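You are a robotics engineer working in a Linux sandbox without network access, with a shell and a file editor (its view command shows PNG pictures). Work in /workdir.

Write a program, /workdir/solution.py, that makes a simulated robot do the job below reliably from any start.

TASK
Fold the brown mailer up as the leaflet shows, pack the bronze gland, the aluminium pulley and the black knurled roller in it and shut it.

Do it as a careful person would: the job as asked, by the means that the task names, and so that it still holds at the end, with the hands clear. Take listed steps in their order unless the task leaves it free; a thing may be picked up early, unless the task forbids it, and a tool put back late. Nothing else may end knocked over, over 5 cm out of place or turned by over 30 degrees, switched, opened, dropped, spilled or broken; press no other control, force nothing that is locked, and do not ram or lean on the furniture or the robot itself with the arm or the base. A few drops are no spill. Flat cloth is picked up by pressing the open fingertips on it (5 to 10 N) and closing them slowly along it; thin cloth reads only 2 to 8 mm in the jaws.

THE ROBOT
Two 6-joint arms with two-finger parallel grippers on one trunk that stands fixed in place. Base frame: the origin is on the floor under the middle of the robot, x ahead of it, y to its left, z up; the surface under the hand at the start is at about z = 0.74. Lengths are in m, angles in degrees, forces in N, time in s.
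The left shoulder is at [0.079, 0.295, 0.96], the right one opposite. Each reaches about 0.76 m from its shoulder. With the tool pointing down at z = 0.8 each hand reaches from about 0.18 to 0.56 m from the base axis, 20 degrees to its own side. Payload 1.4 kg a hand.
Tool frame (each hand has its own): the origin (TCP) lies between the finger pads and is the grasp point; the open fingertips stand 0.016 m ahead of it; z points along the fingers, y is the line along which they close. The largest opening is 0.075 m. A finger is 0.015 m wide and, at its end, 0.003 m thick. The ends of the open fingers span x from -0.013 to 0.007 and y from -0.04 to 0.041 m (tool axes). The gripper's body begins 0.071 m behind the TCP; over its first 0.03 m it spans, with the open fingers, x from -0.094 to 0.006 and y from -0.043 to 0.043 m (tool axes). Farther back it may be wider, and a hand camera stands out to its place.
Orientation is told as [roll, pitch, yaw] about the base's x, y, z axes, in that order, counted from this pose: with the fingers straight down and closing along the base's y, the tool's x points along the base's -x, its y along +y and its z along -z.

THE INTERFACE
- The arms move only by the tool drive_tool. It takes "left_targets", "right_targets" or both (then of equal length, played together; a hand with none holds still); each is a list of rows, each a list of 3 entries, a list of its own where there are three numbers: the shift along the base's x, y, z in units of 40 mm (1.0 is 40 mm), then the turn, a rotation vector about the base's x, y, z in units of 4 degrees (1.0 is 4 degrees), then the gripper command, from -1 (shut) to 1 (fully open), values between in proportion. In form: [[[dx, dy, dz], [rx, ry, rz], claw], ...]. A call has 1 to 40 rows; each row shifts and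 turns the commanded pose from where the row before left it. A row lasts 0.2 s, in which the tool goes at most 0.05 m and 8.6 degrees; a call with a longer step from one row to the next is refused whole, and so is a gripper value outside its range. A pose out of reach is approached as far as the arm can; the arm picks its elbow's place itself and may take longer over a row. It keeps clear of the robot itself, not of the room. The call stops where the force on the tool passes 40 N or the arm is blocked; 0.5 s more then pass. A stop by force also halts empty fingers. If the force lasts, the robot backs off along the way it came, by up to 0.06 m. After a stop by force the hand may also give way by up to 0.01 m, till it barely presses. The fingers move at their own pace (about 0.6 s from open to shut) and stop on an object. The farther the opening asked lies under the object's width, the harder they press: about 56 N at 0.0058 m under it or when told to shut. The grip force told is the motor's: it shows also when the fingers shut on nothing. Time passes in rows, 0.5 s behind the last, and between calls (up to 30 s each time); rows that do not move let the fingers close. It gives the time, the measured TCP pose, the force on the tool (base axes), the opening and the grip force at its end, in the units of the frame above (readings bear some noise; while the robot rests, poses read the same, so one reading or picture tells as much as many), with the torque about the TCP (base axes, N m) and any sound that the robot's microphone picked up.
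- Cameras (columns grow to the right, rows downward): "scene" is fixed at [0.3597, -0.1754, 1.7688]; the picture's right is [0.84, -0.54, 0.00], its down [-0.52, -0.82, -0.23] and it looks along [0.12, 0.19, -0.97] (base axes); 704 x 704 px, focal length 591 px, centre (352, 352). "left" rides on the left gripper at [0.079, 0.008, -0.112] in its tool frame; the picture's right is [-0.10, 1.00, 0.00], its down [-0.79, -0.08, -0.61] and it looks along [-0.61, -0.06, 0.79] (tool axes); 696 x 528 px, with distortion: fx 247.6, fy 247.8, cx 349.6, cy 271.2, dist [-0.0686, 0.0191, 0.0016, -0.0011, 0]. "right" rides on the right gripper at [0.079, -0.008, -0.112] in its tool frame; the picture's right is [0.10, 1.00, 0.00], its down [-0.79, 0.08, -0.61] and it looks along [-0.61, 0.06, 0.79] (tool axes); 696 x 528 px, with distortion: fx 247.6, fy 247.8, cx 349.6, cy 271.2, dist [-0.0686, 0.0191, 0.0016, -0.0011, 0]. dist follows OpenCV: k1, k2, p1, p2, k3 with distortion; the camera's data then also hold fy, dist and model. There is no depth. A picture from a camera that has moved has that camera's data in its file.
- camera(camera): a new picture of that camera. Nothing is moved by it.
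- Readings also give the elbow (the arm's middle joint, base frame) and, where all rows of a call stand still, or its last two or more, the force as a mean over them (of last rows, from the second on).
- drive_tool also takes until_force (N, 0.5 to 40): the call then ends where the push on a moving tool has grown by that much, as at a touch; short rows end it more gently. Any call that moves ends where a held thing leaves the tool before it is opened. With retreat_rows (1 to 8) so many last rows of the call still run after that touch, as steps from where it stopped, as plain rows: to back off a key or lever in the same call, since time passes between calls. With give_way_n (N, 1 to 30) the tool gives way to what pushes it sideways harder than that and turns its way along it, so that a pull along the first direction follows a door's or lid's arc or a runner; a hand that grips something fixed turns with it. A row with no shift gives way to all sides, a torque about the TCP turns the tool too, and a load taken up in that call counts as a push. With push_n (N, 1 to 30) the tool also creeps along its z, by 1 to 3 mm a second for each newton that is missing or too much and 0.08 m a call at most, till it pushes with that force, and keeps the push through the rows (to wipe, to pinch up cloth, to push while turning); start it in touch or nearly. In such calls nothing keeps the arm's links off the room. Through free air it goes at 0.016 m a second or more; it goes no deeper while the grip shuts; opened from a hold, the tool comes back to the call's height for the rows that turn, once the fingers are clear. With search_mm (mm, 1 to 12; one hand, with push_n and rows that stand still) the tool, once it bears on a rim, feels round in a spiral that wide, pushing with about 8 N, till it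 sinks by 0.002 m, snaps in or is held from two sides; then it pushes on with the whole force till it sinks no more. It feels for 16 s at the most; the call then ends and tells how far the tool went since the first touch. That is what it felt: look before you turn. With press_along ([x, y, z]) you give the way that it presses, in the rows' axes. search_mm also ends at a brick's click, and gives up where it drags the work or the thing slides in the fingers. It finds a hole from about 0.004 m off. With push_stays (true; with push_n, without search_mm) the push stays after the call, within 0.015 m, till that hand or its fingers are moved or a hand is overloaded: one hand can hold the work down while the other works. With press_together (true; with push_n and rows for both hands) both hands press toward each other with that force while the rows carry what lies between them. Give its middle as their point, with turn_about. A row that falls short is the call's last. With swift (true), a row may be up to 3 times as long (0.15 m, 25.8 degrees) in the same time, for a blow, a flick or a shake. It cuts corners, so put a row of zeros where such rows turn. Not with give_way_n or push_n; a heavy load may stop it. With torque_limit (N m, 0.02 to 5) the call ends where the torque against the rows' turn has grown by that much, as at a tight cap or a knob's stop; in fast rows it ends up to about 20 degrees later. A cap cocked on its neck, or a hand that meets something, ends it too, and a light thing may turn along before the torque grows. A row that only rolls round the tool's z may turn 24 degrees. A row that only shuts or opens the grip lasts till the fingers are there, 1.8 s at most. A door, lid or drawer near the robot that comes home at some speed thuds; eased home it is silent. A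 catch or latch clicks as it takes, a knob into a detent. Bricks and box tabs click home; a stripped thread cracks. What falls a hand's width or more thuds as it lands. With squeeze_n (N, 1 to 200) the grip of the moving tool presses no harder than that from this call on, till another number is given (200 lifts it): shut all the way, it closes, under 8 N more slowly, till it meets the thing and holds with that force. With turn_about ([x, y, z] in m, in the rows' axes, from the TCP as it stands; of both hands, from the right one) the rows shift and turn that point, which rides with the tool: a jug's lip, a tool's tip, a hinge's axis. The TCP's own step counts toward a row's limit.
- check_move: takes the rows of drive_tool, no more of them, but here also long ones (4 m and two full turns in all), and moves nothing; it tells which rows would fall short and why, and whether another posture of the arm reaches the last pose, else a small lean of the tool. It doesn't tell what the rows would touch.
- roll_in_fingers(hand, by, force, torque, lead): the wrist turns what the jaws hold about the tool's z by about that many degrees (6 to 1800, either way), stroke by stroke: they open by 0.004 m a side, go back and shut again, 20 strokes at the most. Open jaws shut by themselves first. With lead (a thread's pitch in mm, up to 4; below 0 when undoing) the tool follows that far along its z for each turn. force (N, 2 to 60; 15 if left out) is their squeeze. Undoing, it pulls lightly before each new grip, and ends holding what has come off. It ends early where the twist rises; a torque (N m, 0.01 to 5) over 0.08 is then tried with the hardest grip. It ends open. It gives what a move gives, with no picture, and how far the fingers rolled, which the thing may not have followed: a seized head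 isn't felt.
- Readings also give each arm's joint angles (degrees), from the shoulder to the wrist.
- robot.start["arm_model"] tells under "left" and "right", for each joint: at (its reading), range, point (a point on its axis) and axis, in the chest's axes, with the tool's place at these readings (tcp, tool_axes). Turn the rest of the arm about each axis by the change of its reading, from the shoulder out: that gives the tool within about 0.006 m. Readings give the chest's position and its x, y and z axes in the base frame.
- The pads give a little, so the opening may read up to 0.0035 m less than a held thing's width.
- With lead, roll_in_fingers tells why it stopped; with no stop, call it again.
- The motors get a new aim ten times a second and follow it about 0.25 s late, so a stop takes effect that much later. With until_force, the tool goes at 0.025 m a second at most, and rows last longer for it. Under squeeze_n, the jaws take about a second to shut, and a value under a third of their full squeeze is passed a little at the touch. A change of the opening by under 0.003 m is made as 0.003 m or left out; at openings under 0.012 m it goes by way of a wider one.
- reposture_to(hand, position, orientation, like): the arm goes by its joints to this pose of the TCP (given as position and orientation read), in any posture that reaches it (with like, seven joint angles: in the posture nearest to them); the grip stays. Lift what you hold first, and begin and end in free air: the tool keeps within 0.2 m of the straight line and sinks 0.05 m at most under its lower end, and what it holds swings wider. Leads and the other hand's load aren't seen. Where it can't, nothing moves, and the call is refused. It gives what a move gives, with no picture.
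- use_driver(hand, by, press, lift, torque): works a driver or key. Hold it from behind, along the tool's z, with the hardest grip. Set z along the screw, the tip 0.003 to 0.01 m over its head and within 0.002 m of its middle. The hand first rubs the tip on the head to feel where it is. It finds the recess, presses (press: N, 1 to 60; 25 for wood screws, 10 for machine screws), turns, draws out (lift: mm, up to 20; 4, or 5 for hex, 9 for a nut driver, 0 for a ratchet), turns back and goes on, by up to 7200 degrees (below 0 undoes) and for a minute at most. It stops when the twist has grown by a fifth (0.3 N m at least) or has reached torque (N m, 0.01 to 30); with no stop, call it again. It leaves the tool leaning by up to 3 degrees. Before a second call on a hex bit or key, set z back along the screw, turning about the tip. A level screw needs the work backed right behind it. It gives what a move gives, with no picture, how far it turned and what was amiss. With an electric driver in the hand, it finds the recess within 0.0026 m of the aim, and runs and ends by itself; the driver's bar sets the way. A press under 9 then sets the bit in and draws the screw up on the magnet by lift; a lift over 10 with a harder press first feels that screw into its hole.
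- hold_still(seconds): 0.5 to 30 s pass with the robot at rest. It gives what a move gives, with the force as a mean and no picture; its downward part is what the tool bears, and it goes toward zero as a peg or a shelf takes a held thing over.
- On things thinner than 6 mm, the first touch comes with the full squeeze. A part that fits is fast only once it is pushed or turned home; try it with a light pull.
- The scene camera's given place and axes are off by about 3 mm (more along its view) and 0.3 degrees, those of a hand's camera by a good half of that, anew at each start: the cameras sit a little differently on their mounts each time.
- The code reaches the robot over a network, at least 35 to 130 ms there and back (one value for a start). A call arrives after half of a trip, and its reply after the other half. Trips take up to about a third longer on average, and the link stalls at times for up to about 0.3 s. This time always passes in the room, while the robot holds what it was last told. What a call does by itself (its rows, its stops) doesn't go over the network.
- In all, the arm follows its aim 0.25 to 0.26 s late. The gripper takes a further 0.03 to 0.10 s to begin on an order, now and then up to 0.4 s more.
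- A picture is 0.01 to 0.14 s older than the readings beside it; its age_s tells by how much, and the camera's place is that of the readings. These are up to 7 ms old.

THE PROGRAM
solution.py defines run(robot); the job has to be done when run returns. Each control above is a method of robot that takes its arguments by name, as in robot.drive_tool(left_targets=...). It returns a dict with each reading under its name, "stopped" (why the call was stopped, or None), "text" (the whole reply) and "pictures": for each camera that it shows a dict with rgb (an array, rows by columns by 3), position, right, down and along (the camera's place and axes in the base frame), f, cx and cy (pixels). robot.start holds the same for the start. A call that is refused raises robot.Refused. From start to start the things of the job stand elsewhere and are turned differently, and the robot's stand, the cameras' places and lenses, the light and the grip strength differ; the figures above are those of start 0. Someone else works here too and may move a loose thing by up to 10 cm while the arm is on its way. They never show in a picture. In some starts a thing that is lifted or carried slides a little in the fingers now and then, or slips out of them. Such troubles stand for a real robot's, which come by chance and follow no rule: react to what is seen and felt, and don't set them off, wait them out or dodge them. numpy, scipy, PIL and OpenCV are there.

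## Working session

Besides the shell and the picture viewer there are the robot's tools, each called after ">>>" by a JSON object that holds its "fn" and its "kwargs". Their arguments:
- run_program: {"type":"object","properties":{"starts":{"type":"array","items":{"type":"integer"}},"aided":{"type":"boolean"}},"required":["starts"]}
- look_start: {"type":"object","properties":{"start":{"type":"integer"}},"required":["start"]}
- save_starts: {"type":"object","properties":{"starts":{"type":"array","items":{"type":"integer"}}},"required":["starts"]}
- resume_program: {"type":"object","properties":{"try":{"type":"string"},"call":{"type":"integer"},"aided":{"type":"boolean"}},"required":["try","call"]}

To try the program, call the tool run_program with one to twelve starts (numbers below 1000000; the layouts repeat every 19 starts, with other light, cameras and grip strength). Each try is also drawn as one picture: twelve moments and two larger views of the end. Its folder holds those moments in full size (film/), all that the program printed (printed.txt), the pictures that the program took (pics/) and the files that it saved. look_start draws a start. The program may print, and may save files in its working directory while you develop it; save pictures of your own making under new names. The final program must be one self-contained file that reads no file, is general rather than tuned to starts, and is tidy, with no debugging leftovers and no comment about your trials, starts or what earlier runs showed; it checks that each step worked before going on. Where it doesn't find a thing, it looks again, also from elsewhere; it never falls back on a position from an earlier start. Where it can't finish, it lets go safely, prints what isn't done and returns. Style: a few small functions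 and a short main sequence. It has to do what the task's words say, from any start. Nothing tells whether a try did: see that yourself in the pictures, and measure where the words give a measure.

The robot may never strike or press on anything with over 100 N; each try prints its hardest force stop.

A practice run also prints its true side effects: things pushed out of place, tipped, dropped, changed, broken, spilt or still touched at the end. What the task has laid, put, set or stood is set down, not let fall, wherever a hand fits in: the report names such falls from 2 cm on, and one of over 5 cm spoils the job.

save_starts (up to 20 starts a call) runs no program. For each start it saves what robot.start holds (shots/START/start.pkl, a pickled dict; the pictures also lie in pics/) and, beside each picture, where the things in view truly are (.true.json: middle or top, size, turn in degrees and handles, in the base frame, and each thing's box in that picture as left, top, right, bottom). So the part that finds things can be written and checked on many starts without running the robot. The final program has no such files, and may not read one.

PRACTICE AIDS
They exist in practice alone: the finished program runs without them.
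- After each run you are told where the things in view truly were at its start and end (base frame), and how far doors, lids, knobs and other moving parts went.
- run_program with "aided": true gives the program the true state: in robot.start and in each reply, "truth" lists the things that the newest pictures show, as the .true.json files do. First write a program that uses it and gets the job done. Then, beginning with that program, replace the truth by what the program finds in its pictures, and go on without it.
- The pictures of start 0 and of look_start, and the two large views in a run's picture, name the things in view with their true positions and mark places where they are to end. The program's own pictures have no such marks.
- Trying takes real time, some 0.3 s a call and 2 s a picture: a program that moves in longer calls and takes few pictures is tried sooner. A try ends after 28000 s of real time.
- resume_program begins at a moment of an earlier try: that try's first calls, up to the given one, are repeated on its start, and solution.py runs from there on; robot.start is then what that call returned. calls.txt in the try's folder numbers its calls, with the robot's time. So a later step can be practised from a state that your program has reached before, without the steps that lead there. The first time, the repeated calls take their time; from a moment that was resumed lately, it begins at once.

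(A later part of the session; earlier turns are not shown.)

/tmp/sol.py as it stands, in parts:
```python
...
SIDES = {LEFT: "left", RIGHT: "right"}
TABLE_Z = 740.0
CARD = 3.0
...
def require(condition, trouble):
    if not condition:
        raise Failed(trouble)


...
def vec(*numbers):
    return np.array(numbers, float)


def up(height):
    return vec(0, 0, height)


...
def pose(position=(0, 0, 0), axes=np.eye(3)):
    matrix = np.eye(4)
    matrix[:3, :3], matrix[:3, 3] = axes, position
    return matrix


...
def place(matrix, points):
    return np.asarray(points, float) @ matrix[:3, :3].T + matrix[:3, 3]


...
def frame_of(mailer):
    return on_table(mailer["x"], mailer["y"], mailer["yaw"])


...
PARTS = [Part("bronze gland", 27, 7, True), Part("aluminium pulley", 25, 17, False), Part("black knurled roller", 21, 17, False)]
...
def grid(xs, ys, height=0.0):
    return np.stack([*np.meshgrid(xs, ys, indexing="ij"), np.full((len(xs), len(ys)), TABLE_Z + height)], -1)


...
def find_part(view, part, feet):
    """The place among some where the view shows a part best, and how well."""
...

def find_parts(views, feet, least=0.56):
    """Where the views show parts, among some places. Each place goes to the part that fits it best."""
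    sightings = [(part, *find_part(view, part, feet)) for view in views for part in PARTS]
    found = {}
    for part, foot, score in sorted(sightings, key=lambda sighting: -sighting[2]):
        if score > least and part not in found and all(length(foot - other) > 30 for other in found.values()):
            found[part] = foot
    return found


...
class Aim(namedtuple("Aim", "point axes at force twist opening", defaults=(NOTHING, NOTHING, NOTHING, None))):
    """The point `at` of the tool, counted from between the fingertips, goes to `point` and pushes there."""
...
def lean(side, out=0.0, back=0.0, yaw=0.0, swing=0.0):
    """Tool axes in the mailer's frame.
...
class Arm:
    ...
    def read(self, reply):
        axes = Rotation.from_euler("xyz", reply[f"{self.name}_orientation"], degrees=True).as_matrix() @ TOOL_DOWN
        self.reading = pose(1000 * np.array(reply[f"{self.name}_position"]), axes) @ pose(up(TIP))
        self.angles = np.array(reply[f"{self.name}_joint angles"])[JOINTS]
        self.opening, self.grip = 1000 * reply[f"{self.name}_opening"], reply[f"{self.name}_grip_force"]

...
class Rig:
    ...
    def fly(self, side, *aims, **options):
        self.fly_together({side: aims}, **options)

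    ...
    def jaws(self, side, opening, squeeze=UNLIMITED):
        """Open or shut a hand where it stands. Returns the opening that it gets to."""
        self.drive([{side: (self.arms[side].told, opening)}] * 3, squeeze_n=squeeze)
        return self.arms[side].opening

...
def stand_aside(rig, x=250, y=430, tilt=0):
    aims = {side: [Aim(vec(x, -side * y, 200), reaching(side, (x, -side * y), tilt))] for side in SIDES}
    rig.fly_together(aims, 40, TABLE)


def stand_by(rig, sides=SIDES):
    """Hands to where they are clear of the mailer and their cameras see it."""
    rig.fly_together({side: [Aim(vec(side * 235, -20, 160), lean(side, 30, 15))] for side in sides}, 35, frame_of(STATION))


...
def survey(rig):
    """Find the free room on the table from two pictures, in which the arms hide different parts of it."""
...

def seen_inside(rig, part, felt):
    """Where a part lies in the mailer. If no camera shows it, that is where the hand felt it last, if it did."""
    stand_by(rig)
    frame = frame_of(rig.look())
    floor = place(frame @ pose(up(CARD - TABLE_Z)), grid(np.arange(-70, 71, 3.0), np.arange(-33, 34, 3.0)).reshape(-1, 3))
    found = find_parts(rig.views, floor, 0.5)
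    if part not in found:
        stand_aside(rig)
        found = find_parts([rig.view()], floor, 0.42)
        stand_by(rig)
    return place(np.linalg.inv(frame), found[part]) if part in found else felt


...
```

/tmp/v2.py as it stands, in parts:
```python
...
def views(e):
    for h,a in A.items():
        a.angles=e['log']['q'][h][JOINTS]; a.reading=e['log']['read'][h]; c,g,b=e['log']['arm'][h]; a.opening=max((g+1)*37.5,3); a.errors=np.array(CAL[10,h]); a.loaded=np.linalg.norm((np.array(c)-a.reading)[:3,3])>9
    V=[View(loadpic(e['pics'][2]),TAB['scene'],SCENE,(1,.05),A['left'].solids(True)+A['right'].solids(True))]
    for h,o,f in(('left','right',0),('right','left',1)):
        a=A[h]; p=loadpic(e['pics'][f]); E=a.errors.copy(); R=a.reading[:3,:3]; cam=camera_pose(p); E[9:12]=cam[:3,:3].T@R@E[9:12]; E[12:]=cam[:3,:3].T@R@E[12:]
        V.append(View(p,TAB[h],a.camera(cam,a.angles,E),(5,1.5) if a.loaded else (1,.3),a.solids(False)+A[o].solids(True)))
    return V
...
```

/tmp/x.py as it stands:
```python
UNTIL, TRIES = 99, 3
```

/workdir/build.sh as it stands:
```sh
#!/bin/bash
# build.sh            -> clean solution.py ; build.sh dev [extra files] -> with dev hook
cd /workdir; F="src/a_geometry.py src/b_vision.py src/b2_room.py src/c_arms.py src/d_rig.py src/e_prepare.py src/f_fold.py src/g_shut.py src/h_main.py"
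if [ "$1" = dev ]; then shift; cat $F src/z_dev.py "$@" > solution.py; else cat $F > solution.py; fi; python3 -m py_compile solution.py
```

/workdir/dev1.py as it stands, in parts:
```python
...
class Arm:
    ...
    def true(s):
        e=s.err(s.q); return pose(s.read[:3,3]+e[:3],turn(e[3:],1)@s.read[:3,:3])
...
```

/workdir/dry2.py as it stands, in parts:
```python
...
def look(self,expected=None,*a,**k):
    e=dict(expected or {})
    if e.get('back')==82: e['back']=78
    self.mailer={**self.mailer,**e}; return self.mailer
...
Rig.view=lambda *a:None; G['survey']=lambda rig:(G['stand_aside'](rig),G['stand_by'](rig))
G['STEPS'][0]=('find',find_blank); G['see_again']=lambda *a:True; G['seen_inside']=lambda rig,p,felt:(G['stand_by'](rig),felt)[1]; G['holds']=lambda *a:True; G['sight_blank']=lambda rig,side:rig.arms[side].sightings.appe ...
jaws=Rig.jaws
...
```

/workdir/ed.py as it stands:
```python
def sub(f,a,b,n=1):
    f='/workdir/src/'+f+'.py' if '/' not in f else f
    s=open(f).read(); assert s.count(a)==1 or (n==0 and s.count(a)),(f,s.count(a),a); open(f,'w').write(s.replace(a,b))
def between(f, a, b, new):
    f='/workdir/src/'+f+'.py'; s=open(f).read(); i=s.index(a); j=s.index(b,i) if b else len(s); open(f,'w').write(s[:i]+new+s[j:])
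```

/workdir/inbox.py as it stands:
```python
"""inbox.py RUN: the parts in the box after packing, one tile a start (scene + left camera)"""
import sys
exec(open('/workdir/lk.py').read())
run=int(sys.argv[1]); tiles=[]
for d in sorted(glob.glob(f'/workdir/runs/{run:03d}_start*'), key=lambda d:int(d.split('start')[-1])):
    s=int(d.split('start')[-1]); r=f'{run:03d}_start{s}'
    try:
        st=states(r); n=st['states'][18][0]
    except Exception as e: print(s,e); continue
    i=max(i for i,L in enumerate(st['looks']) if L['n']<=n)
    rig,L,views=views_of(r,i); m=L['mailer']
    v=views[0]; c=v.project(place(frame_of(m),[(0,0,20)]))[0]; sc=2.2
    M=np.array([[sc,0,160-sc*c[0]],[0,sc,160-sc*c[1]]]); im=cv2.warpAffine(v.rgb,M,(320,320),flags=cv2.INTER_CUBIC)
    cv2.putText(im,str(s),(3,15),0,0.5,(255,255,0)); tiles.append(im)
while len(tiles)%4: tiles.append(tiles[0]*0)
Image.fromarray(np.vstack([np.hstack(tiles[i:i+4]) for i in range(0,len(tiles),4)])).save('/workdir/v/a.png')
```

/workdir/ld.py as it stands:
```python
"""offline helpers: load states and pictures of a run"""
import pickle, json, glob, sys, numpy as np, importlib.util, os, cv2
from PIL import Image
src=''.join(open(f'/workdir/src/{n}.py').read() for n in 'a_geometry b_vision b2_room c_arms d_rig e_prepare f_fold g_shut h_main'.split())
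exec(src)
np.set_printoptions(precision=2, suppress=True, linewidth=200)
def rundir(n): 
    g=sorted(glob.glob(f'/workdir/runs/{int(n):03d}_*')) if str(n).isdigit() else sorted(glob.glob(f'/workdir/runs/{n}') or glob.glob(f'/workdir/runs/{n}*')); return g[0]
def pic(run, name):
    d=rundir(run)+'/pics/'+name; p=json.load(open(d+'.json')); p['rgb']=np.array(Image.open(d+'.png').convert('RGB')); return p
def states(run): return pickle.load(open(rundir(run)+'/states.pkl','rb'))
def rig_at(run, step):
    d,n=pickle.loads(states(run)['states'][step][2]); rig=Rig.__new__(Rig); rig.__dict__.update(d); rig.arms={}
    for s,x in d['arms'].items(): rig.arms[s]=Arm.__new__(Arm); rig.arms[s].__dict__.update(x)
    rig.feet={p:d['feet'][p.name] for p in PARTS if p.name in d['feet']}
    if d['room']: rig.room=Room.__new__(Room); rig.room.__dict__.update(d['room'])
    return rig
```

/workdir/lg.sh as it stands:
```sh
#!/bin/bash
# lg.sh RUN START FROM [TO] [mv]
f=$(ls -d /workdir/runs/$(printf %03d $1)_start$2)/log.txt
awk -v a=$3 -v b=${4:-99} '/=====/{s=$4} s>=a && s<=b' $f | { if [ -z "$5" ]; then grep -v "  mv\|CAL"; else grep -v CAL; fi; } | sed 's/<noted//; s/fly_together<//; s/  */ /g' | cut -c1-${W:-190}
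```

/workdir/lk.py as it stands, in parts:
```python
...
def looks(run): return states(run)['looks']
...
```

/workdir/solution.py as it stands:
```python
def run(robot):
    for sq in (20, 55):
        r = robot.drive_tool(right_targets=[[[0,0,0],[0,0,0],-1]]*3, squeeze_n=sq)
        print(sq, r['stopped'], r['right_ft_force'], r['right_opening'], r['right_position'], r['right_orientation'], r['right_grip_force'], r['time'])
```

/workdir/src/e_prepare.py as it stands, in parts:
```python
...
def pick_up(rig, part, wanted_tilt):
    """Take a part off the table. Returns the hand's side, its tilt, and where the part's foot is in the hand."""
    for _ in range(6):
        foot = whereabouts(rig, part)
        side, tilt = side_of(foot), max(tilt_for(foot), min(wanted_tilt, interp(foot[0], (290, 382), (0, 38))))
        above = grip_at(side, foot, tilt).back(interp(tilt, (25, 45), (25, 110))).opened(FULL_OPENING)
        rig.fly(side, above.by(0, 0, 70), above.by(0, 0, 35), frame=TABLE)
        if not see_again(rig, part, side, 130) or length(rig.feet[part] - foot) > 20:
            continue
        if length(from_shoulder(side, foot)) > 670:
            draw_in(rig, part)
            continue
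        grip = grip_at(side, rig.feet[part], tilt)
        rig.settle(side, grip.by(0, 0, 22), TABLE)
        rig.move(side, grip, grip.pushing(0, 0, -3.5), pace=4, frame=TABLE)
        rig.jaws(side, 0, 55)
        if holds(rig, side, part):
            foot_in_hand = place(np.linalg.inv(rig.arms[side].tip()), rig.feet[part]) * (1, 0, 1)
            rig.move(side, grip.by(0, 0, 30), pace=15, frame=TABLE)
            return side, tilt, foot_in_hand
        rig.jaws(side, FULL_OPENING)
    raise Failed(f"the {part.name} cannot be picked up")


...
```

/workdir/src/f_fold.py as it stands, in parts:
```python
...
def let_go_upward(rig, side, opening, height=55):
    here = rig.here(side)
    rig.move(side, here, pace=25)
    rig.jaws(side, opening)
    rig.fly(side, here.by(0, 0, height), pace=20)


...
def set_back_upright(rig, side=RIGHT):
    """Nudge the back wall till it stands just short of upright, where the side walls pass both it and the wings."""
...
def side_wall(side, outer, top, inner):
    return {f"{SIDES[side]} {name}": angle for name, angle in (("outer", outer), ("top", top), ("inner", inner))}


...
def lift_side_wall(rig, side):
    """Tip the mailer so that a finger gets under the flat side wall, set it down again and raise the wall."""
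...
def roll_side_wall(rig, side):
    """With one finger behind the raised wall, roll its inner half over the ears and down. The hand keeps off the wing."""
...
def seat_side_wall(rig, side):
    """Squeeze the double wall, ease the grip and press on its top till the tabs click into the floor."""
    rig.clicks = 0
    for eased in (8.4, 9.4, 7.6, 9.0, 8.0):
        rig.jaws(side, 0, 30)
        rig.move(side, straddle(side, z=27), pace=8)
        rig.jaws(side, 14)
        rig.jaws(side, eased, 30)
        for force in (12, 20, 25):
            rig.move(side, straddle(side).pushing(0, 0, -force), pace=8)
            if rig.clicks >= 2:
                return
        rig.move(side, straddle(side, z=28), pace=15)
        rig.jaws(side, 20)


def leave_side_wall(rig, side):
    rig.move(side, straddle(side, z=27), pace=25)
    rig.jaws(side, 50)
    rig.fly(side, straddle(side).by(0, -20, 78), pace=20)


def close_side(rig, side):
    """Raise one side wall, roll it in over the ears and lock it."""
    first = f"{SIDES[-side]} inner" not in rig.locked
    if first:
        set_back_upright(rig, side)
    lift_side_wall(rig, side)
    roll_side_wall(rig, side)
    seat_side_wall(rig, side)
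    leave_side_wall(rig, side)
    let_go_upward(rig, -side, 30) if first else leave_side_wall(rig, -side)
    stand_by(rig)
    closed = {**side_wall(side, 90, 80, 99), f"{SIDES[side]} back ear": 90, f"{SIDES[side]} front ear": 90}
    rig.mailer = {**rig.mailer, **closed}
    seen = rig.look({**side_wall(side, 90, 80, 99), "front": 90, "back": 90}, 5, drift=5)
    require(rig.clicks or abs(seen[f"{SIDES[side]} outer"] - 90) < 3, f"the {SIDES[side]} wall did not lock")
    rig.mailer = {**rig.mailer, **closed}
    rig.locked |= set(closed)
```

```bash
cd /workdir && python3 - <<'EOF'
from ed import *
sub('e_prepare', '''        rig.jaws(side, 0, 55)
        if holds''', '''        for squeeze in (20, 55):
            rig.jaws(side, 0, squeeze)
        if holds''')
EOF
python3 inbox.py 106; grep -c . /dev/null; for s in 107 229 272 274 215 266 270 251; do echo "$s: $(grep -c 'EXC' runs/106_start$s/log.txt) exc; $(grep -c 'held thing left' runs/106_start$s/log.txt) slips; min share $(grep -o ' sh0\.[0-9]*' runs/106_start$s/log.txt | sort | head -1)"; done
```

```text
0
107: 0 exc; 4 slips; min share  sh0.77
229: 0 exc; 2 slips; min share  sh0.76
272: 1 exc; 2 slips; min share  sh0.71
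274: 0 exc; 0 slips; min share  sh0.78
215: 0 exc; 4 slips; min share  sh0.80
266: 0 exc; 0 slips; min share  sh0.80
270: 0 exc; 2 slips; min share  sh0.83
251: 1 exc; 4 slips; min share  sh0.80
```

View /workdir/v/a.png

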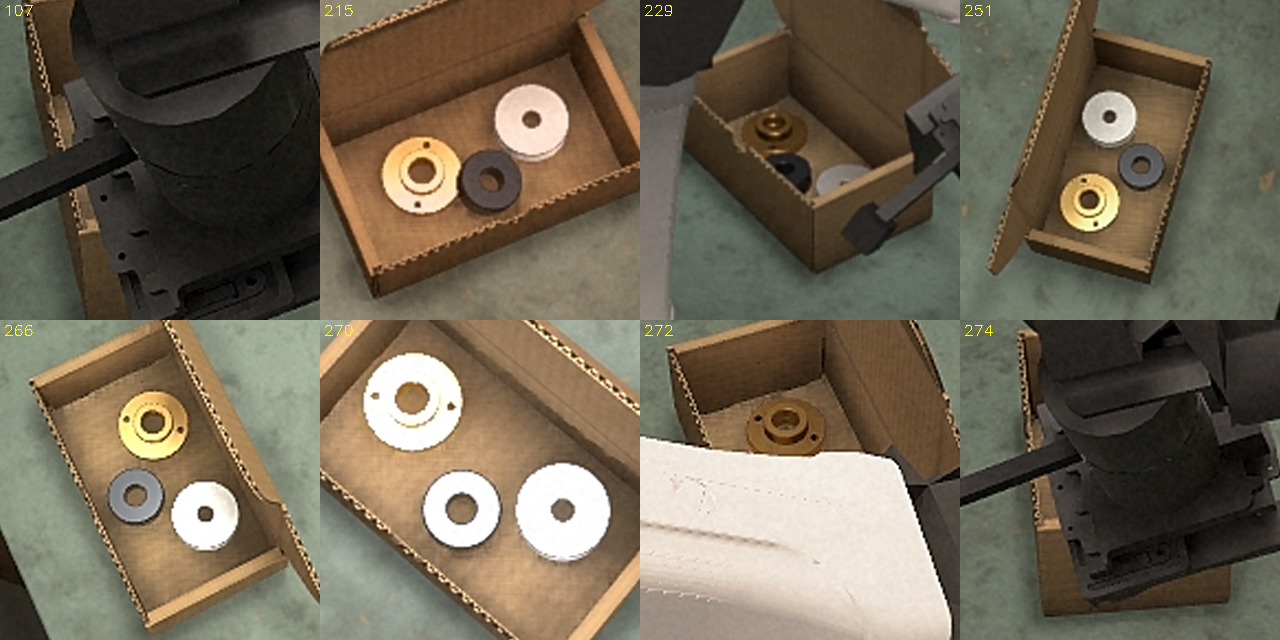

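```bash
cd /workdir && for s in 107 272 274 270; do echo "-- $s"; W=150 ./lg.sh 106 $s 15 17 | grep "PARTS seen\|====="| sed 's/seen_inside<pack//'; done; for s in 107 229 272 215 270 251; do echo -n "$s slips in steps: "; awk '/=====/{s=$4} /!!.*held thing left/{printf "%s ", s}' runs/106_start$s/log.txt; echo; done
```

```text
-- 107
[463 t634] ===== 15 pack the bronze gland 
[489 t666] PARTS  bronz [423. 32.3] e[-3. -0.7] 
[499 t681] PARTS  bronz [423.7 48.5] e[-1.3 -1.5] 
[499 t681] ===== 16 pack the aluminium pulley 
[523 t713] PARTS  alumi [424.7 -17. ] e[-2.3 -1. ] bronz [422.8 48.9] e[-2.2 -0.1] 
[534 t728] PARTS  bronz [423.8 48.5] e[-2.2 -0.5] alumi [428.5 -37.4] e[-1.5 -1.4] 
[534 t728] ===== 17 pack the black knurled roller 
[557 t758] PARTS  bronz [424. 47.8] e[-2. -1.2] black [431.8 -45.9] e[ 39.8 -47.9] 
-- 272
[443 t613] ===== 15 pack the bronze gland 
[500 t688] PARTS  bronz [419.5 29.8] e[-2.5 4.8] 
[512 t703] PARTS  bronz [420.7 63.9] e[-3.3 6.9] 
[512 t703] ===== 16 pack the aluminium pulley 
[537 t736] PARTS  bronz [420.8 64.3] e[-3.2 7.3] alumi [425.6 -9.6] e[-2.4 6.4] 
[548 t752] PARTS  bronz [420.9 64.3] e[-3.1 7.3] alumi [430.3 -32.6] e[-1.7 6.4] 
[548 t752] ===== 17 pack the black knurled roller 
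[571 t782] PARTS  bronz [419.8 60.7] e[-4.2 3.7] black [435.2 -41.9] e[ 36.2 -44.9] 
-- 274
[435 t602] ===== 15 pack the bronze gland 
[458 t633] PARTS  bronz [411.4 25.7] e[-3.6 -1.3] 
[470 t650] PARTS  bronz [415.6 56.9] e[-2.4 -1.1] 
[470 t650] ===== 16 pack the aluminium pulley 
[491 t679] PARTS  bronz [415. 53.6] e[-3. -4.4] alumi [415.9 -15.4] e[-1.1 -0.4] 
[504 t696] PARTS  alumi [418.5 -40.8] e[-0.5 -2.8] bronz [416.2 58.2] e[-1.8 1.2] 
[504 t696] ===== 17 pack the black knurled roller 
[534 t732] PARTS  bronz [417.2 58.2] e[-0.8 1.2] alumi [417.5 -37.8] e[-1.5 0.2] 
[537 t736] PARTS  
-- 270
[466 t657] ===== 15 pack the bronze gland 
[491 t689] PARTS  alumi [413.8 29.6] e[ -56.2 -406.4] 
[494 t693] PARTS  alumi [414.8 31.6] e[ -55.2 -404.4] 
[506 t710] PARTS  alumi [413.9 63. ] e[ -56.1 -373. ] 
[509 t714] PARTS  alumi [414. 64.9] e[ -56. -371.1] 
[510 t716] ===== 16 pack the aluminium pulley 
[532 t747] PARTS  alumi [420.5 -11.7] e[6.5 0.3] bronz [414.7 67.1] e[5.7 3.1] 
[545 t764] PARTS  alumi [424.5 -36.6] e[6.5 0.4] bronz [414.9 66.1] e[5.9 2.1] 
[545 t764] ===== 17 pack the black knurled roller 
[570 t796] PARTS  alumi [424.5 -37.2] e[ 6.5 -0.2] black [389.1 3.6] e[ 6.1 -0.4] bronz [414.8 65.5] e[5.8 1.5] 
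107 slips in steps: 13 14 
229 slips in steps: 13 
272 slips in steps: 13 
215 slips in steps: 13 14 
270 slips in steps: 14 
251 slips in steps: 13 17 
```

```bash
cd /workdir && python3 - <<'EOF'
from ed import *
sub('b2_room', '''def find_parts(views, feet, least=0.56):
    """Where the views show parts, among some places. Each place goes to the part that fits it best."""
    sightings = [(part, *find_part(view, part, feet)) for view in views for part in PARTS]''',
'''def find_parts(views, feet, least=0.56, parts=PARTS):
    """Where the views show parts, among some places. Each place goes to the part that fits it best."""
    sightings = [(part, *find_part(view, part, feet)) for view in views for part in parts]''')
sub('g_shut', '''def seen_inside(rig, part, felt):
    """Where a part lies in the mailer. If no camera shows it, that is where the hand felt it last, if it did."""
    stand_by(rig)
    frame = frame_of(rig.look())
    floor = place(frame @ pose(up(CARD - TABLE_Z)), grid(np.arange(-70, 71, 3.0), np.arange(-33, 34, 3.0)).reshape(-1, 3))
    found = find_parts(rig.views, floor, 0.5)
    if part not in found:
        stand_aside(rig)
        found = find_parts([rig.view()], floor, 0.42)
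        stand_by(rig)
    return place(np.linalg.inv(frame), found[part]) if part in found else felt
''', '''def peek(rig, side):
    """A hand's picture of the open mailer from straight above."""
    beside, over = (Aim(vec(side * x, y, z), lean(side, 0, 6, 90), opening=0) for x, y, z in ((190, -50, 150), (-10, -26, 115)))
    rig.fly(side, beside, over)
    view = rig.view(side)
    rig.fly(side, beside)
    stand_by(rig, [side])
    return view


def seen_inside(rig, part, felt):
    """Where a part is seen in the mailer, along with those packed before it. Failing that, where the hand felt it last."""
    stand_by(rig)
    frame, due, views = frame_of(rig.look()), PARTS[:PARTS.index(part) + 1], []
    floor = place(frame @ pose(up(CARD - TABLE_Z)), grid(np.arange(-70, 71, 3.0), np.arange(-33, 34, 3.0)).reshape(-1, 3))
    for side in (None, *SIDES):
        views.append(peek(rig, side) if side else rig.views[0])
        found = find_parts(views, floor, 0.5, due)
        if len(found) == len(due):
            return place(np.linalg.inv(frame), found[part])
    return felt
''')
EOF
sed -i "s/G\['seen_inside'\]=lambda rig,p,felt:(G\['stand_by'\](rig),felt)\[1\]/G['seen_inside']=lambda rig,p,felt:(G['stand_by'](rig),G['peek'](rig,-1),G['peek'](rig,1),felt)[-1]/" dry2.py; CARD=8 REAL=1 timeout 560 python3 dry2.py 12 0.63 17 2>&1 | grep "peek\|dry ok\|rror" | cut -c1-220 | head; cat rs.py
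```

```text
dry ok 2 409 calls 662 s
"""rs.py RUN START STEP [UNTIL] [TRIES] -> /tmp/x.py with the state, builds, prints the call to resume from"""
import sys, pickle, base64, zlib, os
run, start, step = map(int, sys.argv[1:4]); until = int(sys.argv[4]) if len(sys.argv) > 4 else 99; tries = int(sys.argv[5]) if len(sys.argv) > 5 else 1
d = f'runs/{run:03d}_start{start}'; n, t, s = pickle.load(open(d+'/states.pkl', 'rb'))['states'][step]
open('/tmp/x.py', 'w').write(f"FROM, UNTIL, TRIES = {int(os.environ.get('FROM', step))}, {until}, {tries}\nPEEK = {os.environ.get('PEEK', '()')}\nSTATE = {base64.b64encode(zlib.compress(s))!r}\n")
os.system('./build.sh dev /tmp/x.py '+os.environ.get('X', '')); print(d[5:], 'call', n, 't', round(t))
```

```bash
cd /workdir && cat > /tmp/pk.py <<'EOF'
_si = seen_inside
def seen_inside(rig, part, felt):
    r = _si(rig, part, felt); log('RESULT', r, 'felt', felt)
    frame = frame_of(rig.mailer)
    floor = place(frame @ pose(up(CARD - TABLE_Z)), grid(np.arange(-70, 71, 3.0), np.arange(-33, 34, 3.0)).reshape(-1, 3))
    for v in (rig.views[0], peek(rig, LEFT), peek(rig, RIGHT)):
        log('SCORES', *[f"{p.name[:5]} {s:.2f} {f if f is None else f[:2]-1000*vec(*_S['T'][p.name]['centre'][:2])}" for p in PARTS for f, s in [find_part(v, p, floor)]])
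    return r
EOF
X=/tmp/pk.py python3 rs.py 106 107 16 17
```

```text
106_start107 call 499 t 681
```

>>> {"fn": "resume_program", "kwargs": {"try": "106_start107", "call": 499, "aided": true}}

```text
start 107: the program ran to its end; ended at 864 s after 108 calls; force stops 0; side effects: none; picture: runs/109_start107/film.png
truly, at the start (base frame, m): brown mailer middle [0.475, 0.013, 0.741], turned 62.0 degrees; bronze gland middle [0.477, 0.348, 0.748], turned 8.0 degrees; brown mailer inside top [0.471, 0.014, 0.743], turned 62.0 degrees; aluminium pulley middle [0.478, 0.263, 0.748], turned 91.0 degrees; black knurled roller middle [0.646, -0.256, 0.748], turned -87.0 degrees; brown mailer left lid wing middle [0.27, -0.006, 0.741], turned to 0.0 degrees (shut 90.0, open 0.0); brown mailer lid middle [0.322, 0.092, 0.741], turned to -0.0 degrees (shut 90.0, open 0.0); brown mailer tuck flap middle [0.249, 0.13, 0.741], turned to -0.0 degrees (shut 90.0, open 0.0); brown mailer left back ear middle [0.344, -0.053, 0.741], turned to 0.0 degrees (shut 90.0, open 0.0); brown mailer right lid wing middle [0.373, 0.191, 0.741], turned to 0.0 degrees (shut 90.0, open 0.0); brown mailer back wall middle [0.398, 0.053, 0.741], turned to -0.0 degrees (shut 90.0, open 0.0); brown mailer left inner wall middle [0.381, -0.168, 0.741], turned to 0.0 degrees (shut 90.0, open 0.0); brown mailer left wall top middle [0.397, -0.136, 0.741], turned to 0.0 degrees (shut 90.0, open 0.0); brown mailer left outer wall middle [0.414, -0.104, 0.741], turned to -0.0 degrees (shut 90.0, open 0.0); brown mailer right back ear middle [0.454, 0.158, 0.741], turned to 0.0 degrees (shut 90.0, open 0.0); brown mailer left front ear middle [0.496, -0.132, 0.741], turned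 to -0.0 degrees (shut 90.0, open 0.0)
truly, at the end (base frame, m): brown mailer middle [0.407, 0.006, 0.741], turned -88.0 degrees; bronze gland middle [0.426, 0.049, 0.751], turned 0.0 degrees; brown mailer inside top [0.411, 0.006, 0.743], turned -88.0 degrees; aluminium pulley middle [0.43, -0.035, 0.751], turned 91.0 degrees; black knurled roller middle [0.39, 0.003, 0.751], turned -89.0 degrees; brown mailer left lid wing middle [0.46, 0.119, 0.86], turned to 0.0 degrees (shut 90.0, open 0.0); brown mailer right lid wing middle [0.466, -0.104, 0.86], turned to 0.0 degrees (shut 90.0, open 0.0); brown mailer left wall top middle [0.404, 0.101, 0.808], turned to 80.1 degrees (shut 90.0, open 0.0); brown mailer right wall top middle [0.41, -0.089, 0.807], turned to 90.4 degrees (shut 90.0, open 0.0); brown mailer left outer wall middle [0.404, 0.104, 0.775], turned to 89.7 degrees (shut 90.0, open 0.0); brown mailer left inner wall middle [0.404, 0.097, 0.776], turned to 99.2 degrees (shut 90.0, open 0.0); brown mailer right front ear middle [0.38, -0.09, 0.773], turned to 89.7 degrees (shut 90.0, open 0.0); brown mailer right outer wall middle [0.41, -0.093, 0.775], turned to 89.6 degrees (shut 90.0, open 0.0); brown mailer left back ear middle [0.434, 0.102, 0.773], turned to 89.6 degrees (shut 90.0, open 0.0); brown mailer right inner wall middle [0.41, -0.085, 0.775], turned to 89.0 degrees (shut 90.0, open 0.0); brown mailer right back ear middle [0.44, -0.088, 0.773], turned to 89.7 degrees (shut 90.0, open 0.0)
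truly, parts that move: brown mailer left lid wing turns from 90 (shut) to 0 (open) degrees: 0 at the start, 0 to 1.4 on the way, 0 at the end; brown mailer lid turns from 90 (shut) to 0 (open) degrees: -0 at the start, -5.9 to 6.5 on the way, -1.3 at the end; brown mailer tuck flap turns from 90 (shut) to 0 (open) degrees: -0 at the start, -0 to 50.2 on the way, 18.9 at the end; brown mailer left back ear turns from 90 (shut) to 0 (open) degrees: 0 at the start, -74.8 to 168.3 on the way, 89.6 at the end; brown mailer right lid wing turns from 90 (shut) to 0 (open) degrees: 0 at the start, 0 to 0 on the way, 0 at the end; brown mailer back wall turns from 90 (shut) to 0 (open) degrees: -0 at the start, -0 to 161.3 on the way, 89.7 at the end; brown mailer left inner wall turns from 90 (shut) to 0 (open) degrees: 0 at the start, 0 to 110.8 on the way, 99.2 at the end; brown mailer left wall top turns from 90 (shut) to 0 (open) degrees: 0 at the start, 0 to 98.8 on the way, 80.1 at the end
ALL DONE
t 864
```

```bash
cd /workdir && W=190 ./lg.sh 109 107 16 17 mv | grep "RESULT\|SCORES\|LOOK\|peek\|\[ *-\?1[09]0\?\. \+-[25][06]\." | cut -c1-170 | tail -22; python3 - <<'EOF'
import glob
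from PIL import Image
import numpy as np
f=sorted(glob.glob('/workdir/runs/109_start107/pics/*.png'))[-2:]; print(f)
Image.fromarray(np.hstack([np.array(Image.open(x).convert('RGB')) for x in f])).resize((1100,417)).save('/workdir/v/a.png')
EOF
```

```text
[552 t769] mv fly l [ 10. -26. 115.] e[-3.1 -2.6 -2.2] 
[555 t773] mv fly l [-190. -50. 150.] e[ 0.2 0.8 -3.2] 
[556 t776] RESULT [46. 23. 3.] felt [42. 21.9 3. ] 
[557 t780] mv fly l [ 10. -26. 115.] e[-2.5 1.2 -2.4] 
[560 t783] mv fly l [-190. -50. 150.] e[-0.4 0.1 -3.1] 
[562 t791] mv fly r [-10. -26. 115.] e[-1. 1.8 2.2] 
[565 t794] mv fly r [190. -50. 150.] e[-2.1 -0.3 0.1] 
[566 t797] SCORES bronz 0.00 None alumi 0.00 None black 0.00 None 
[566 t797] SCORES bronz 0.73 [ 1.1 -4. ] alumi 0.81 [-0.4 -6. ] black 0.43 [ 33.7 389.9] 
[566 t797] SCORES bronz 0.76 [-0.1 4. ] alumi 0.91 [0.4 2.2] black 0.28 [ 28.5 395.9] 
[578 t815] mv move<put_in r [190. -20. 45.] e[ 2.9 -4.7 -3.9] 
[592 t831] LOOK seen_inside<seen_inside [405.5 4.8 -88.3] [-1.5 -1.2 -0.3] sh0.90 F=90 B=89 Fl=19 rt=80(90) ri=99(89) 
[593 t836] mv fly l [ 10. -26. 115.] e[-0.9 -1.5 -0.7] 
[596 t839] mv fly l [-190. -50. 150.] e[ 1.7 1.7 -2. ] 
[597 t842] RESULT [ 5. -16.1 3. ] felt [ -1. -14. 3.] 
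[598 t847] mv fly l [ 10. -26. 115.] e[-1.4 -0.5 -1.1] 
[601 t850] mv fly l [-190. -50. 150.] e[ 2.3 2.5 -1.7] 
[603 t857] mv fly r [-10. -26. 115.] e[-2.1 3.9 4.8] 
[606 t861] mv fly r [190. -50. 150.] e[-2.2 4.1 3.6] 
[607 t864] SCORES bronz 0.00 None alumi 0.00 None black 0.00 None 
[607 t864] SCORES bronz 0.73 [ 1.3 -3.6] alumi 0.80 [ 0.8 -5.5] black 0.80 [-0.4 -3.6] 
[607 t864] SCORES bronz 0.76 [-0.8 4.5] alumi 0.91 [0.6 2.6] black 0.84 [-0.5 3.4] 
['/workdir/runs/109_start107/pics/652_left.png', '/workdir/runs/109_start107/pics/657_right.png']
```

View /workdir/v/a.png

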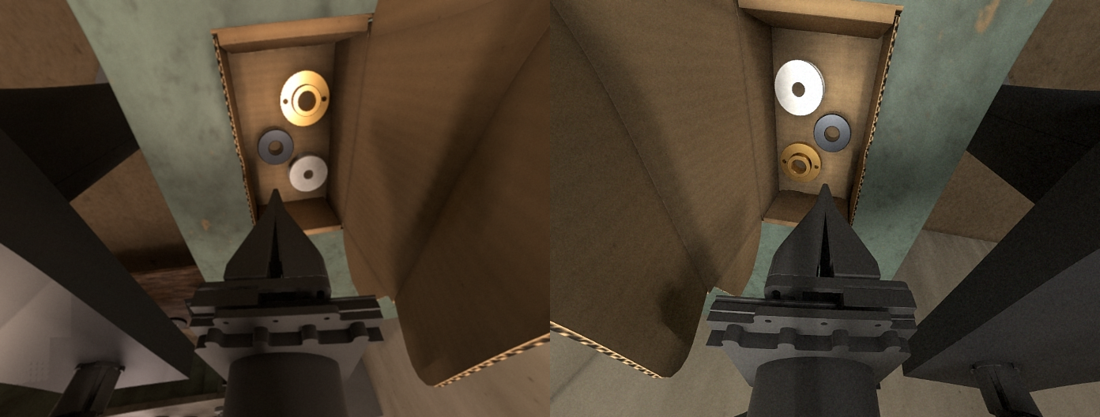

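```bash
cd /workdir && python3 - <<'EOF'
exec(open('/workdir/lk.py').read())
for r in ('106_start107','109_start107'):
    print(r, [(L['n'], L['truth'].get('lid'), L['truth'].get('back'), L['truth'].get('flap')) for L in looks(r) if 440<L['n']<600 and L['truth']])
import glob
for f in sorted(glob.glob('/workdir/runs/109_start107/pics/*true.json'))[:2]: print(f)
EOF
cat hand.py | head -30
```

```text
106_start107 [(463, 0.0, None, 18.9), (489, -1.3, 89.9, 18.9), (499, None, None, 18.9), (523, -1.2, None, 18.9), (534, None, None, 18.9), (557, -1.2, None, 18.9), (567, 0.1, 89.9, 18.9), (582, 0.5, 89.7, 75.3), (591, 0.2, 90.0, 75.3)]
109_start107 [(524, -1.2, None, 18.9), (551, None, None, 18.9), (592, -1.3, None, 18.9)]
from geo import *
from cal import ARM
from scipy.spatial import ConvexHull
np.set_printoptions(precision=0,suppress=True,linewidth=200)
JOINTS=[0,1,3,4,5,6]
def down(yaw=0,lean=0,toward=0): return turn('z',toward)@turn('y',-lean)@turn('z',-toward)@turn('z',yaw)@TOOL_DOWN
def rotvec(R): return Rotation.from_matrix(R).as_rotvec(degrees=True)
def box(x0,x1,y0,y1,z0,z1): return np.array([(x,y,z) for x in(x0,x1) for y in(y0,y1) for z in(z0,z1)],float)
def cyl(c,axis,r,h0,h1,n=10):
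    axis=np.array(axis,float); axis=axis/np.linalg.norm(axis); u=np.cross(axis,[.3,.5,.8]); u/=np.linalg.norm(u); v=np.cross(axis,u)
    return np.array([np.array(c)+h*axis+r*(np.cos(a)*u+np.sin(a)*v) for h in(h0,h1) for a in np.arange(n)*2*np.pi/n])
FZ=[(16,-6,5,2),(0,-18,6,5),(-20,-42,6,10),(-40,-70,6,20),(-55,-90,6,30),(-71,-92,6,30)]
def hand_parts(opening):
    "convex parts in the TCP frame"
    g=opening/2; P={}
    for s in(-1,1):
        for i,(a,b) in enumerate(zip(FZ,FZ[1:])):
            P[f'f{i}{"-+"[s>0]}']=np.array([(x,s*(g+y),z) for z,x0,x1,t in(a,b) for x in(x0,x1) for y in(0,t)],float)
    P['body']=box(-94,6,-45,45,-101,-71); P['motor']=cyl((-44,0,0),(0,0,-1),29,101,200)
    c=np.array([79,0,-112.]); al=np.array([-.61,0,.79]); dn=np.array([-.79,0,-.61])
    P['cam']=np.array([c+a*al+b*dn+[0,y,0] for a in(0,-20) for b in(-11,11) for y in(-20,20)])
    P['stick']=box(-20,75,-10,10,-126,-118)
    return P
def ik(h,T,q=None):
    m=ARM[h]; q=np.array(m['at'] if q is None else q,float)
    for i in range(60):
        P,A,F=joint_axes(m,q); F=F@pose((0,0,TIP)); J=np.r_[np.cross(np.radians(A),F[:3,3]-P).T,3*A.T][:,JOINTS]
        e=np.r_[T[:3,3]-F[:3,3],3*rotvec(T[:3,:3]@F[:3,:3].T)]
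        if np.abs(e).max()<0.2: break
        dq=np.linalg.solve(J.T@J+1e-2*np.eye(6),J.T@e); q[JOINTS]+=dq*min(1,15/np.abs(dq).max())
```

```bash
cd /workdir && python3 - <<'EOF'
from ed import *
sub('g_shut', '((190, -50, 150), (-10, -26, 115))', '((190, -55, 150), (-10, -30, 115))')
sub('f_fold', '''    rig.clicks = 0
    for eased''', '''    for eased''')
s=open('src/f_fold.py').read(); i=s.index('def close_side')
open('src/f_fold.py','w').write(s[:i]+'''def close_side(rig, side):
    """Raise one side wall, roll it in over the ears and lock it. A wall that was rolled before is only looked at."""
    word, first = SIDES[side], f"{SIDES[-side]} inner" not in rig.locked
    closed = {**side_wall(side, 90, 80, 99), f"{word} back ear": 90, f"{word} front ear": 90}
    if rig.mailer[f"{word} inner"] < 45:
        if first:
            set_back_upright(rig, side)
        lift_side_wall(rig, side)
        rig.mailer, rig.clicks = {**rig.mailer, **closed}, 0
        roll_side_wall(rig, side)
        seat_side_wall(rig, side)
        leave_side_wall(rig, side)
        if first:
            let_go_upward(rig, -side, 30)
        else:
            leave_side_wall(rig, -side)
    stand_by(rig)
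    seen = rig.look({**side_wall(side, 90, 80, 99), "front": 90, "back": 90}, 5, drift=5)
    require(rig.clicks or abs(seen[f"{word} outer"] - 90) < 3, f"the {word} wall did not lock")
    rig.mailer = {**rig.mailer, **closed}
    rig.locked |= set(closed)
''')
EOF
grep -h -B1 -A0 "heard" runs/106_start*/log.txt | grep -c heard; for s in 107 229 272 274 215 266 270 251; do awk '/=====/{s=$4} /heard/{c=gsub(/click/,"click"); printf "%s:%s ", s, (c?c:$0)}' runs/106_start$s/log.txt; echo; done
./build.sh && python3 - <<'EOF'
import ast,collections,re
src=open('/workdir/solution.py').read(); t=ast.parse(src)
names=collections.Counter(re.findall(r'\w+',src))
for n in ast.walk(t):
    if isinstance(n,(ast.FunctionDef,ast.ClassDef)) and names[n.name]<2: print('unused def',n.name)
    if isinstance(n,ast.FunctionDef):
        used={x.id for x in ast.walk(n) if isinstance(x,ast.Name) and isinstance(x.ctx,ast.Load)}
        for a in n.args.args:
            if a.arg not in used and a.arg!='self': print('unused arg',n.name,a.arg)
        for x in ast.walk(n):
            if isinstance(x,ast.Name) and isinstance(x.ctx,ast.Store) and x.id not in used and x.id!='_': print('unused var',n.name,x.id)
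for n in t.body:
    if isinstance(n,ast.Assign):
        for x in ast.walk(n.targets[0]):
            if isinstance(x,ast.Name) and names[x.id]<2: print('unused const',x.id)
    if isinstance(n,(ast.Import,ast.ImportFrom)):
        for a in n.names:
            if names[a.asname or a.name]<2: print('unused import',a.name)
print(max(map(len,src.split('\n'))), len(src.split('\n')))
EOF
REAL=1 timeout 400 python3 dry2.py 3 2>&1 | tail -1
```

```text
16
13:2 14:2 
13:2 14:2 
13:2 14:2 
13:2 14:2 
13:2 14:2 
13:2 14:2 
13:2 14:2 
13:2 14:2 
unused def run
149 1755
dry ok 2 455 calls 737 s
```

>>> {"fn": "run_program", "kwargs": {"starts": [300,301,302,303,304,305,306,307,308,309]}}

```text
start 300: the program ran to its end; ended at 989 s after 701 calls; force stops 0; side effects: none; picture: runs/110_start300/film.png
truly, at the start (base frame, m): brown mailer middle [0.548, 0.084, 0.741], turned 131.0 degrees; bronze gland middle [0.366, 0.162, 0.748], turned 56.0 degrees; brown mailer inside top [0.545, 0.082, 0.743], turned 131.0 degrees; aluminium pulley middle [0.528, 0.38, 0.748], turned 117.0 degrees; black knurled roller middle [0.431, -0.221, 0.748], turned 32.0 degrees; brown mailer tuck flap middle [0.356, -0.081, 0.741], turned to -0.0 degrees (shut 90.0, open 0.0); brown mailer right lid wing middle [0.345, 0.056, 0.741], turned to 0.0 degrees (shut 90.0, open 0.0); brown mailer lid middle [0.418, -0.028, 0.741], turned to -0.0 degrees (shut 90.0, open 0.0); brown mailer right inner wall middle [0.416, 0.239, 0.741], turned to 0.0 degrees (shut 90.0, open 0.0); brown mailer right wall top middle [0.439, 0.212, 0.741], turned to 0.0 degrees (shut 90.0, open 0.0); brown mailer right back ear middle [0.406, 0.119, 0.741], turned to 0.0 degrees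 (shut 90.0, open 0.0); brown mailer right outer wall middle [0.463, 0.184, 0.741], turned to -0.0 degrees (shut 90.0, open 0.0); brown mailer back wall middle [0.482, 0.028, 0.741], turned to -0.0 degrees (shut 90.0, open 0.0); brown mailer left lid wing middle [0.49, -0.112, 0.741], turned to 0.0 degrees (shut 90.0, open 0.0); brown mailer right front ear middle [0.536, 0.23, 0.741], turned to -0.0 degrees (shut 90.0, open 0.0); brown mailer left back ear middle [0.561, -0.061, 0.741], turned to 0.0 degrees (shut 90.0, open 0.0)
truly, at the end (base frame, m): brown mailer middle [0.422, -0.002, 0.741], turned -89.0 degrees; brown mailer right wall top middle [0.423, -0.097, 0.808], turned to 89.9 degrees (shut 90.0, open 0.0); brown mailer left wall top middle [0.421, 0.093, 0.808], turned to 83.8 degrees (shut 90.0, open 0.0); brown mailer right outer wall middle [0.423, -0.101, 0.775], turned to 89.6 degrees (shut 90.0, open 0.0); brown mailer right inner wall middle [0.423, -0.094, 0.775], turned to 89.5 degrees (shut 90.0, open 0.0); brown mailer left outer wall middle [0.421, 0.096, 0.775], turned to 89.6 degrees (shut 90.0, open 0.0); brown mailer right lid wing middle [0.424, -0.084, 0.781], turned to 103.3 degrees (shut 90.0, open 0.0); brown mailer left inner wall middle [0.421, 0.089, 0.776], turned to 95.5 degrees (shut 90.0, open 0.0); brown mailer lid middle [0.422, -0.002, 0.805], turned to 91.4 degrees (shut 90.0, open 0.0); brown mailer front wall middle [0.368, -0.003, 0.774], turned to 89.2 degrees (shut 90.0, open 0.0); brown mailer tuck flap middle [0.371, -0.003, 0.773], turned to 88.2 degrees (shut 90.0, open 0.0); brown mailer back wall middle [0.476, -0.002, 0.775], turned to 91.1 degrees (shut 90.0, open 0.0)
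truly, parts that move: brown mailer tuck flap turns from 90 (shut) to 0 (open) degrees: -0 at the start, -0 to 129.4 on the way, 88.2 at the end; brown mailer right lid wing turns from 90 (shut) to 0 (open) degrees: 0 at the start, 0 to 172 on the way, 103.3 at the end; brown mailer lid turns from 90 (shut) to 0 (open) degrees: -0 at the start, -4.2 to 91.4 on the way, 91.4 at the end; brown mailer right inner wall turns from 90 (shut) to 0 (open) degrees: 0 at the start, 0 to 111.1 on the way, 89.5 at the end; brown mailer right wall top turns from 90 (shut) to 0 (open) degrees: 0 at the start, -0.3 to 98.7 on the way, 89.9 at the end; brown mailer right back ear turns from 90 (shut) to 0 (open) degrees: 0 at the start, -65.2 to 167.3 on the way, 89.5 at the end; brown mailer right outer wall turns from 90 (shut) to 0 (open) degrees: -0 at the start, -0 to 90.5 on the way, 89.6 at the end; brown mailer back wall turns from 90 (shut) to 0 (open) degrees: -0 at the start, -0 to 158.6 on the way, 91.1 at the end
The mailer is folded, packed and shut.

start 301: the program ran to its end; ended at 998 s after 662 calls; force stops 0; side effects: none; picture: runs/110_start301/film.png
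truly, at the start (base frame, m): brown mailer middle [0.313, 0.054, 0.741], turned -97.0 degrees; bronze gland middle [0.54, 0.201, 0.748], turned 119.0 degrees; brown mailer inside top [0.317, 0.054, 0.743], turned -97.0 degrees; aluminium pulley middle [0.314, 0.379, 0.748], turned 23.0 degrees; black knurled roller middle [0.449, -0.222, 0.748], turned 167.0 degrees; brown mailer left wall top middle [0.334, 0.221, 0.741], turned to 0.0 degrees (shut 90.0, open 0.0); brown mailer left inner wall middle [0.338, 0.256, 0.741], turned to 0.0 degrees (shut 90.0, open 0.0); brown mailer left outer wall middle [0.329, 0.184, 0.741], turned to -0.0 degrees (shut 90.0, open 0.0); brown mailer left front ear middle [0.243, 0.183, 0.741], turned to -0.0 degrees (shut 90.0, open 0.0); brown mailer left back ear middle [0.413, 0.161, 0.741], turned to 0.0 degrees (shut 90.0, open 0.0); brown mailer right outer wall middle [0.297, -0.076, 0.741], turned to -0.0 degrees (shut 90.0, open 0.0); brown mailer right front ear middle [0.213, -0.053, 0.741], turned to -0.0 degrees (shut 90.0, open 0.0); brown mailer right wall top middle [0.292, -0.113, 0.741], turned to 0.0 degrees (shut 90.0, open 0.0); brown mailer front wall middle [0.227, 0.065, 0.741], turned to 0.0 degrees (shut 90.0, open 0.0); brown mailer right inner wall middle [0.288, -0.148, 0.741], turned to 0.0 degrees (shut 90.0, open 0.0); brown mailer right back ear middle [0.383, -0.075, 0.741], turned to 0.0 degrees (shut 90.0, open 0.0)
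truly, at the end (base frame, m): brown mailer right wall top middle [0.413, -0.101, 0.808], turned to 88.6 degrees (shut 90.0, open 0.0); brown mailer left wall top middle [0.418, 0.089, 0.808], turned to 80.1 degrees (shut 90.0, open 0.0); brown mailer right outer wall middle [0.413, -0.104, 0.775], turned to 89.6 degrees (shut 90.0, open 0.0); brown mailer right inner wall middle [0.413, -0.097, 0.775], turned to 90.8 degrees (shut 90.0, open 0.0); brown mailer left outer wall middle [0.419, 0.093, 0.775], turned to 89.7 degrees (shut 90.0, open 0.0); brown mailer right lid wing middle [0.415, -0.087, 0.781], turned to 103.3 degrees (shut 90.0, open 0.0); brown mailer left inner wall middle [0.418, 0.086, 0.776], turned to 99.2 degrees (shut 90.0, open 0.0); brown mailer lid middle [0.416, -0.006, 0.805], turned to 91.4 degrees (shut 90.0, open 0.0); brown mailer front wall middle [0.361, -0.004, 0.774], turned to 89.2 degrees (shut 90.0, open 0.0); brown mailer tuck flap middle [0.364, -0.004, 0.773], turned to 88.2 degrees (shut 90.0, open 0.0); brown mailer back wall middle [0.469, -0.007, 0.775], turned to 91.2 degrees (shut 90.0, open 0.0); leaflet middle [0.729, 0.095, 0.873], turned -80.0 degrees
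truly, parts that move: brown mailer left wall top turns from 90 (shut) to 0 (open) degrees: 0 at the start, -0.1 to 98.8 on the way, 80.1 at the end; brown mailer left inner wall turns from 90 (shut) to 0 (open) degrees: 0 at the start, -0.1 to 110.5 on the way, 99.2 at the end; brown mailer left outer wall turns from 90 (shut) to 0 (open) degrees: -0 at the start, -0 to 90.5 on the way, 89.7 at the end; brown mailer left front ear turns from 90 (shut) to 0 (open) degrees: -0 at the start, -9.2 to 166.8 on the way, 89.5 at the end; brown mailer left back ear turns from 90 (shut) to 0 (open) degrees: 0 at the start, -56.5 to 171.1 on the way, 89.5 at the end; brown mailer right outer wall turns from 90 (shut) to 0 (open) degrees: -0 at the start, -0 to 90.5 on the way, 89.6 at the end; brown mailer right front ear turns from 90 (shut) to 0 (open) degrees: -0 at the start, -9.2 to 162.7 on the way, 89.5 at the end; brown mailer right wall top turns from 90 (shut) to 0 (open) degrees: 0 at the start, -0.3 to 98.7 on the way, 88.6 at the end
The mailer is folded, packed and shut.

start 302: the program ran to its end; ended at 662 s after 448 calls; force stops 0; side effects: none; picture: runs/110_start302/film.png
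truly, at the start (base frame, m): brown mailer middle [0.396, 0.111, 0.741], turned -131.0 degrees; bronze gland middle [0.441, 0.463, 0.748], turned 0.0 degrees; brown mailer inside top [0.399, 0.109, 0.743], turned -131.0 degrees; aluminium pulley middle [0.311, 0.43, 0.748], turned -69.0 degrees; black knurled roller middle [0.507, -0.155, 0.748], turned -138.0 degrees; brown mailer right wall top middle [0.286, -0.016, 0.741], turned to 0.0 degrees (shut 90.0, open 0.0); brown mailer right outer wall middle [0.31, 0.012, 0.741], turned to -0.0 degrees (shut 90.0, open 0.0); brown mailer right inner wall middle [0.263, -0.043, 0.741], turned to 0.0 degrees (shut 90.0, open 0.0); brown mailer right front ear middle [0.254, 0.078, 0.741], turned to -0.0 degrees (shut 90.0, open 0.0); brown mailer right back ear middle [0.383, -0.035, 0.741], turned to 0.0 degrees (shut 90.0, open 0.0); brown mailer front wall middle [0.331, 0.168, 0.741], turned to 0.0 degrees (shut 90.0, open 0.0); brown mailer back wall middle [0.462, 0.054, 0.741], turned to -0.0 degrees (shut 90.0, open 0.0); brown mailer right lid wing middle [0.454, -0.086, 0.741], turned to 0.0 degrees (shut 90.0, open 0.0); brown mailer left front ear middle [0.409, 0.257, 0.741], turned to -0.0 degrees (shut 90.0, open 0.0); brown mailer lid middle [0.527, -0.002, 0.741], turned to -0.0 degrees (shut 90.0, open 0.0); brown mailer left outer wall middle [0.482, 0.211, 0.741], turned to -0.0 degrees (shut 90.0, open 0.0)
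truly, at the end (base frame, m): brown mailer middle [0.413, -0.019, 0.741], turned -89.0 degrees; bronze gland middle [0.441, 0.463, 0.748], turned 0.0 degrees; brown mailer inside top [0.417, -0.019, 0.743], turned -89.0 degrees; aluminium pulley middle [0.554, 0.429, 0.748], turned -82.0 degrees; black knurled roller middle [0.389, -0.443, 0.748], turned 180.0 degrees; brown mailer right lid wing middle [0.471, -0.129, 0.86], turned to -0.0 degrees (shut 90.0, open 0.0); brown mailer right wall top middle [0.415, -0.114, 0.808], turned to 90.3 degrees (shut 90.0, open 0.0); brown mailer left lid wing middle [0.468, 0.093, 0.86], turned to -6.1 degrees (shut 90.0, open 0.0); brown mailer left inner wall middle [0.409, 0.184, 0.742], turned to -0.4 degrees (shut 90.0, open 0.0); brown mailer left wall top middle [0.41, 0.149, 0.742], turned to -0.6 degrees (shut 90.0, open 0.0); brown mailer right outer wall middle [0.416, -0.118, 0.775], turned to 89.6 degrees (shut 90.0, open 0.0); brown mailer right inner wall middle [0.415, -0.11, 0.775], turned to 89.1 degrees (shut 90.0, open 0.0); brown mailer left back ear middle [0.452, 0.097, 0.773], turned to 33.8 degrees (shut 90.0, open 0.0); brown mailer left outer wall middle [0.41, 0.112, 0.742], turned to 0.5 degrees (shut 90.0, open 0.0); brown mailer left front ear middle [0.381, 0.073, 0.773], turned to 94.8 degrees (shut 90.0, open 0.0); brown mailer tuck flap middle [0.459, -0.018, 0.94], turned to 19.0 degrees (shut 90.0, open 0.0)
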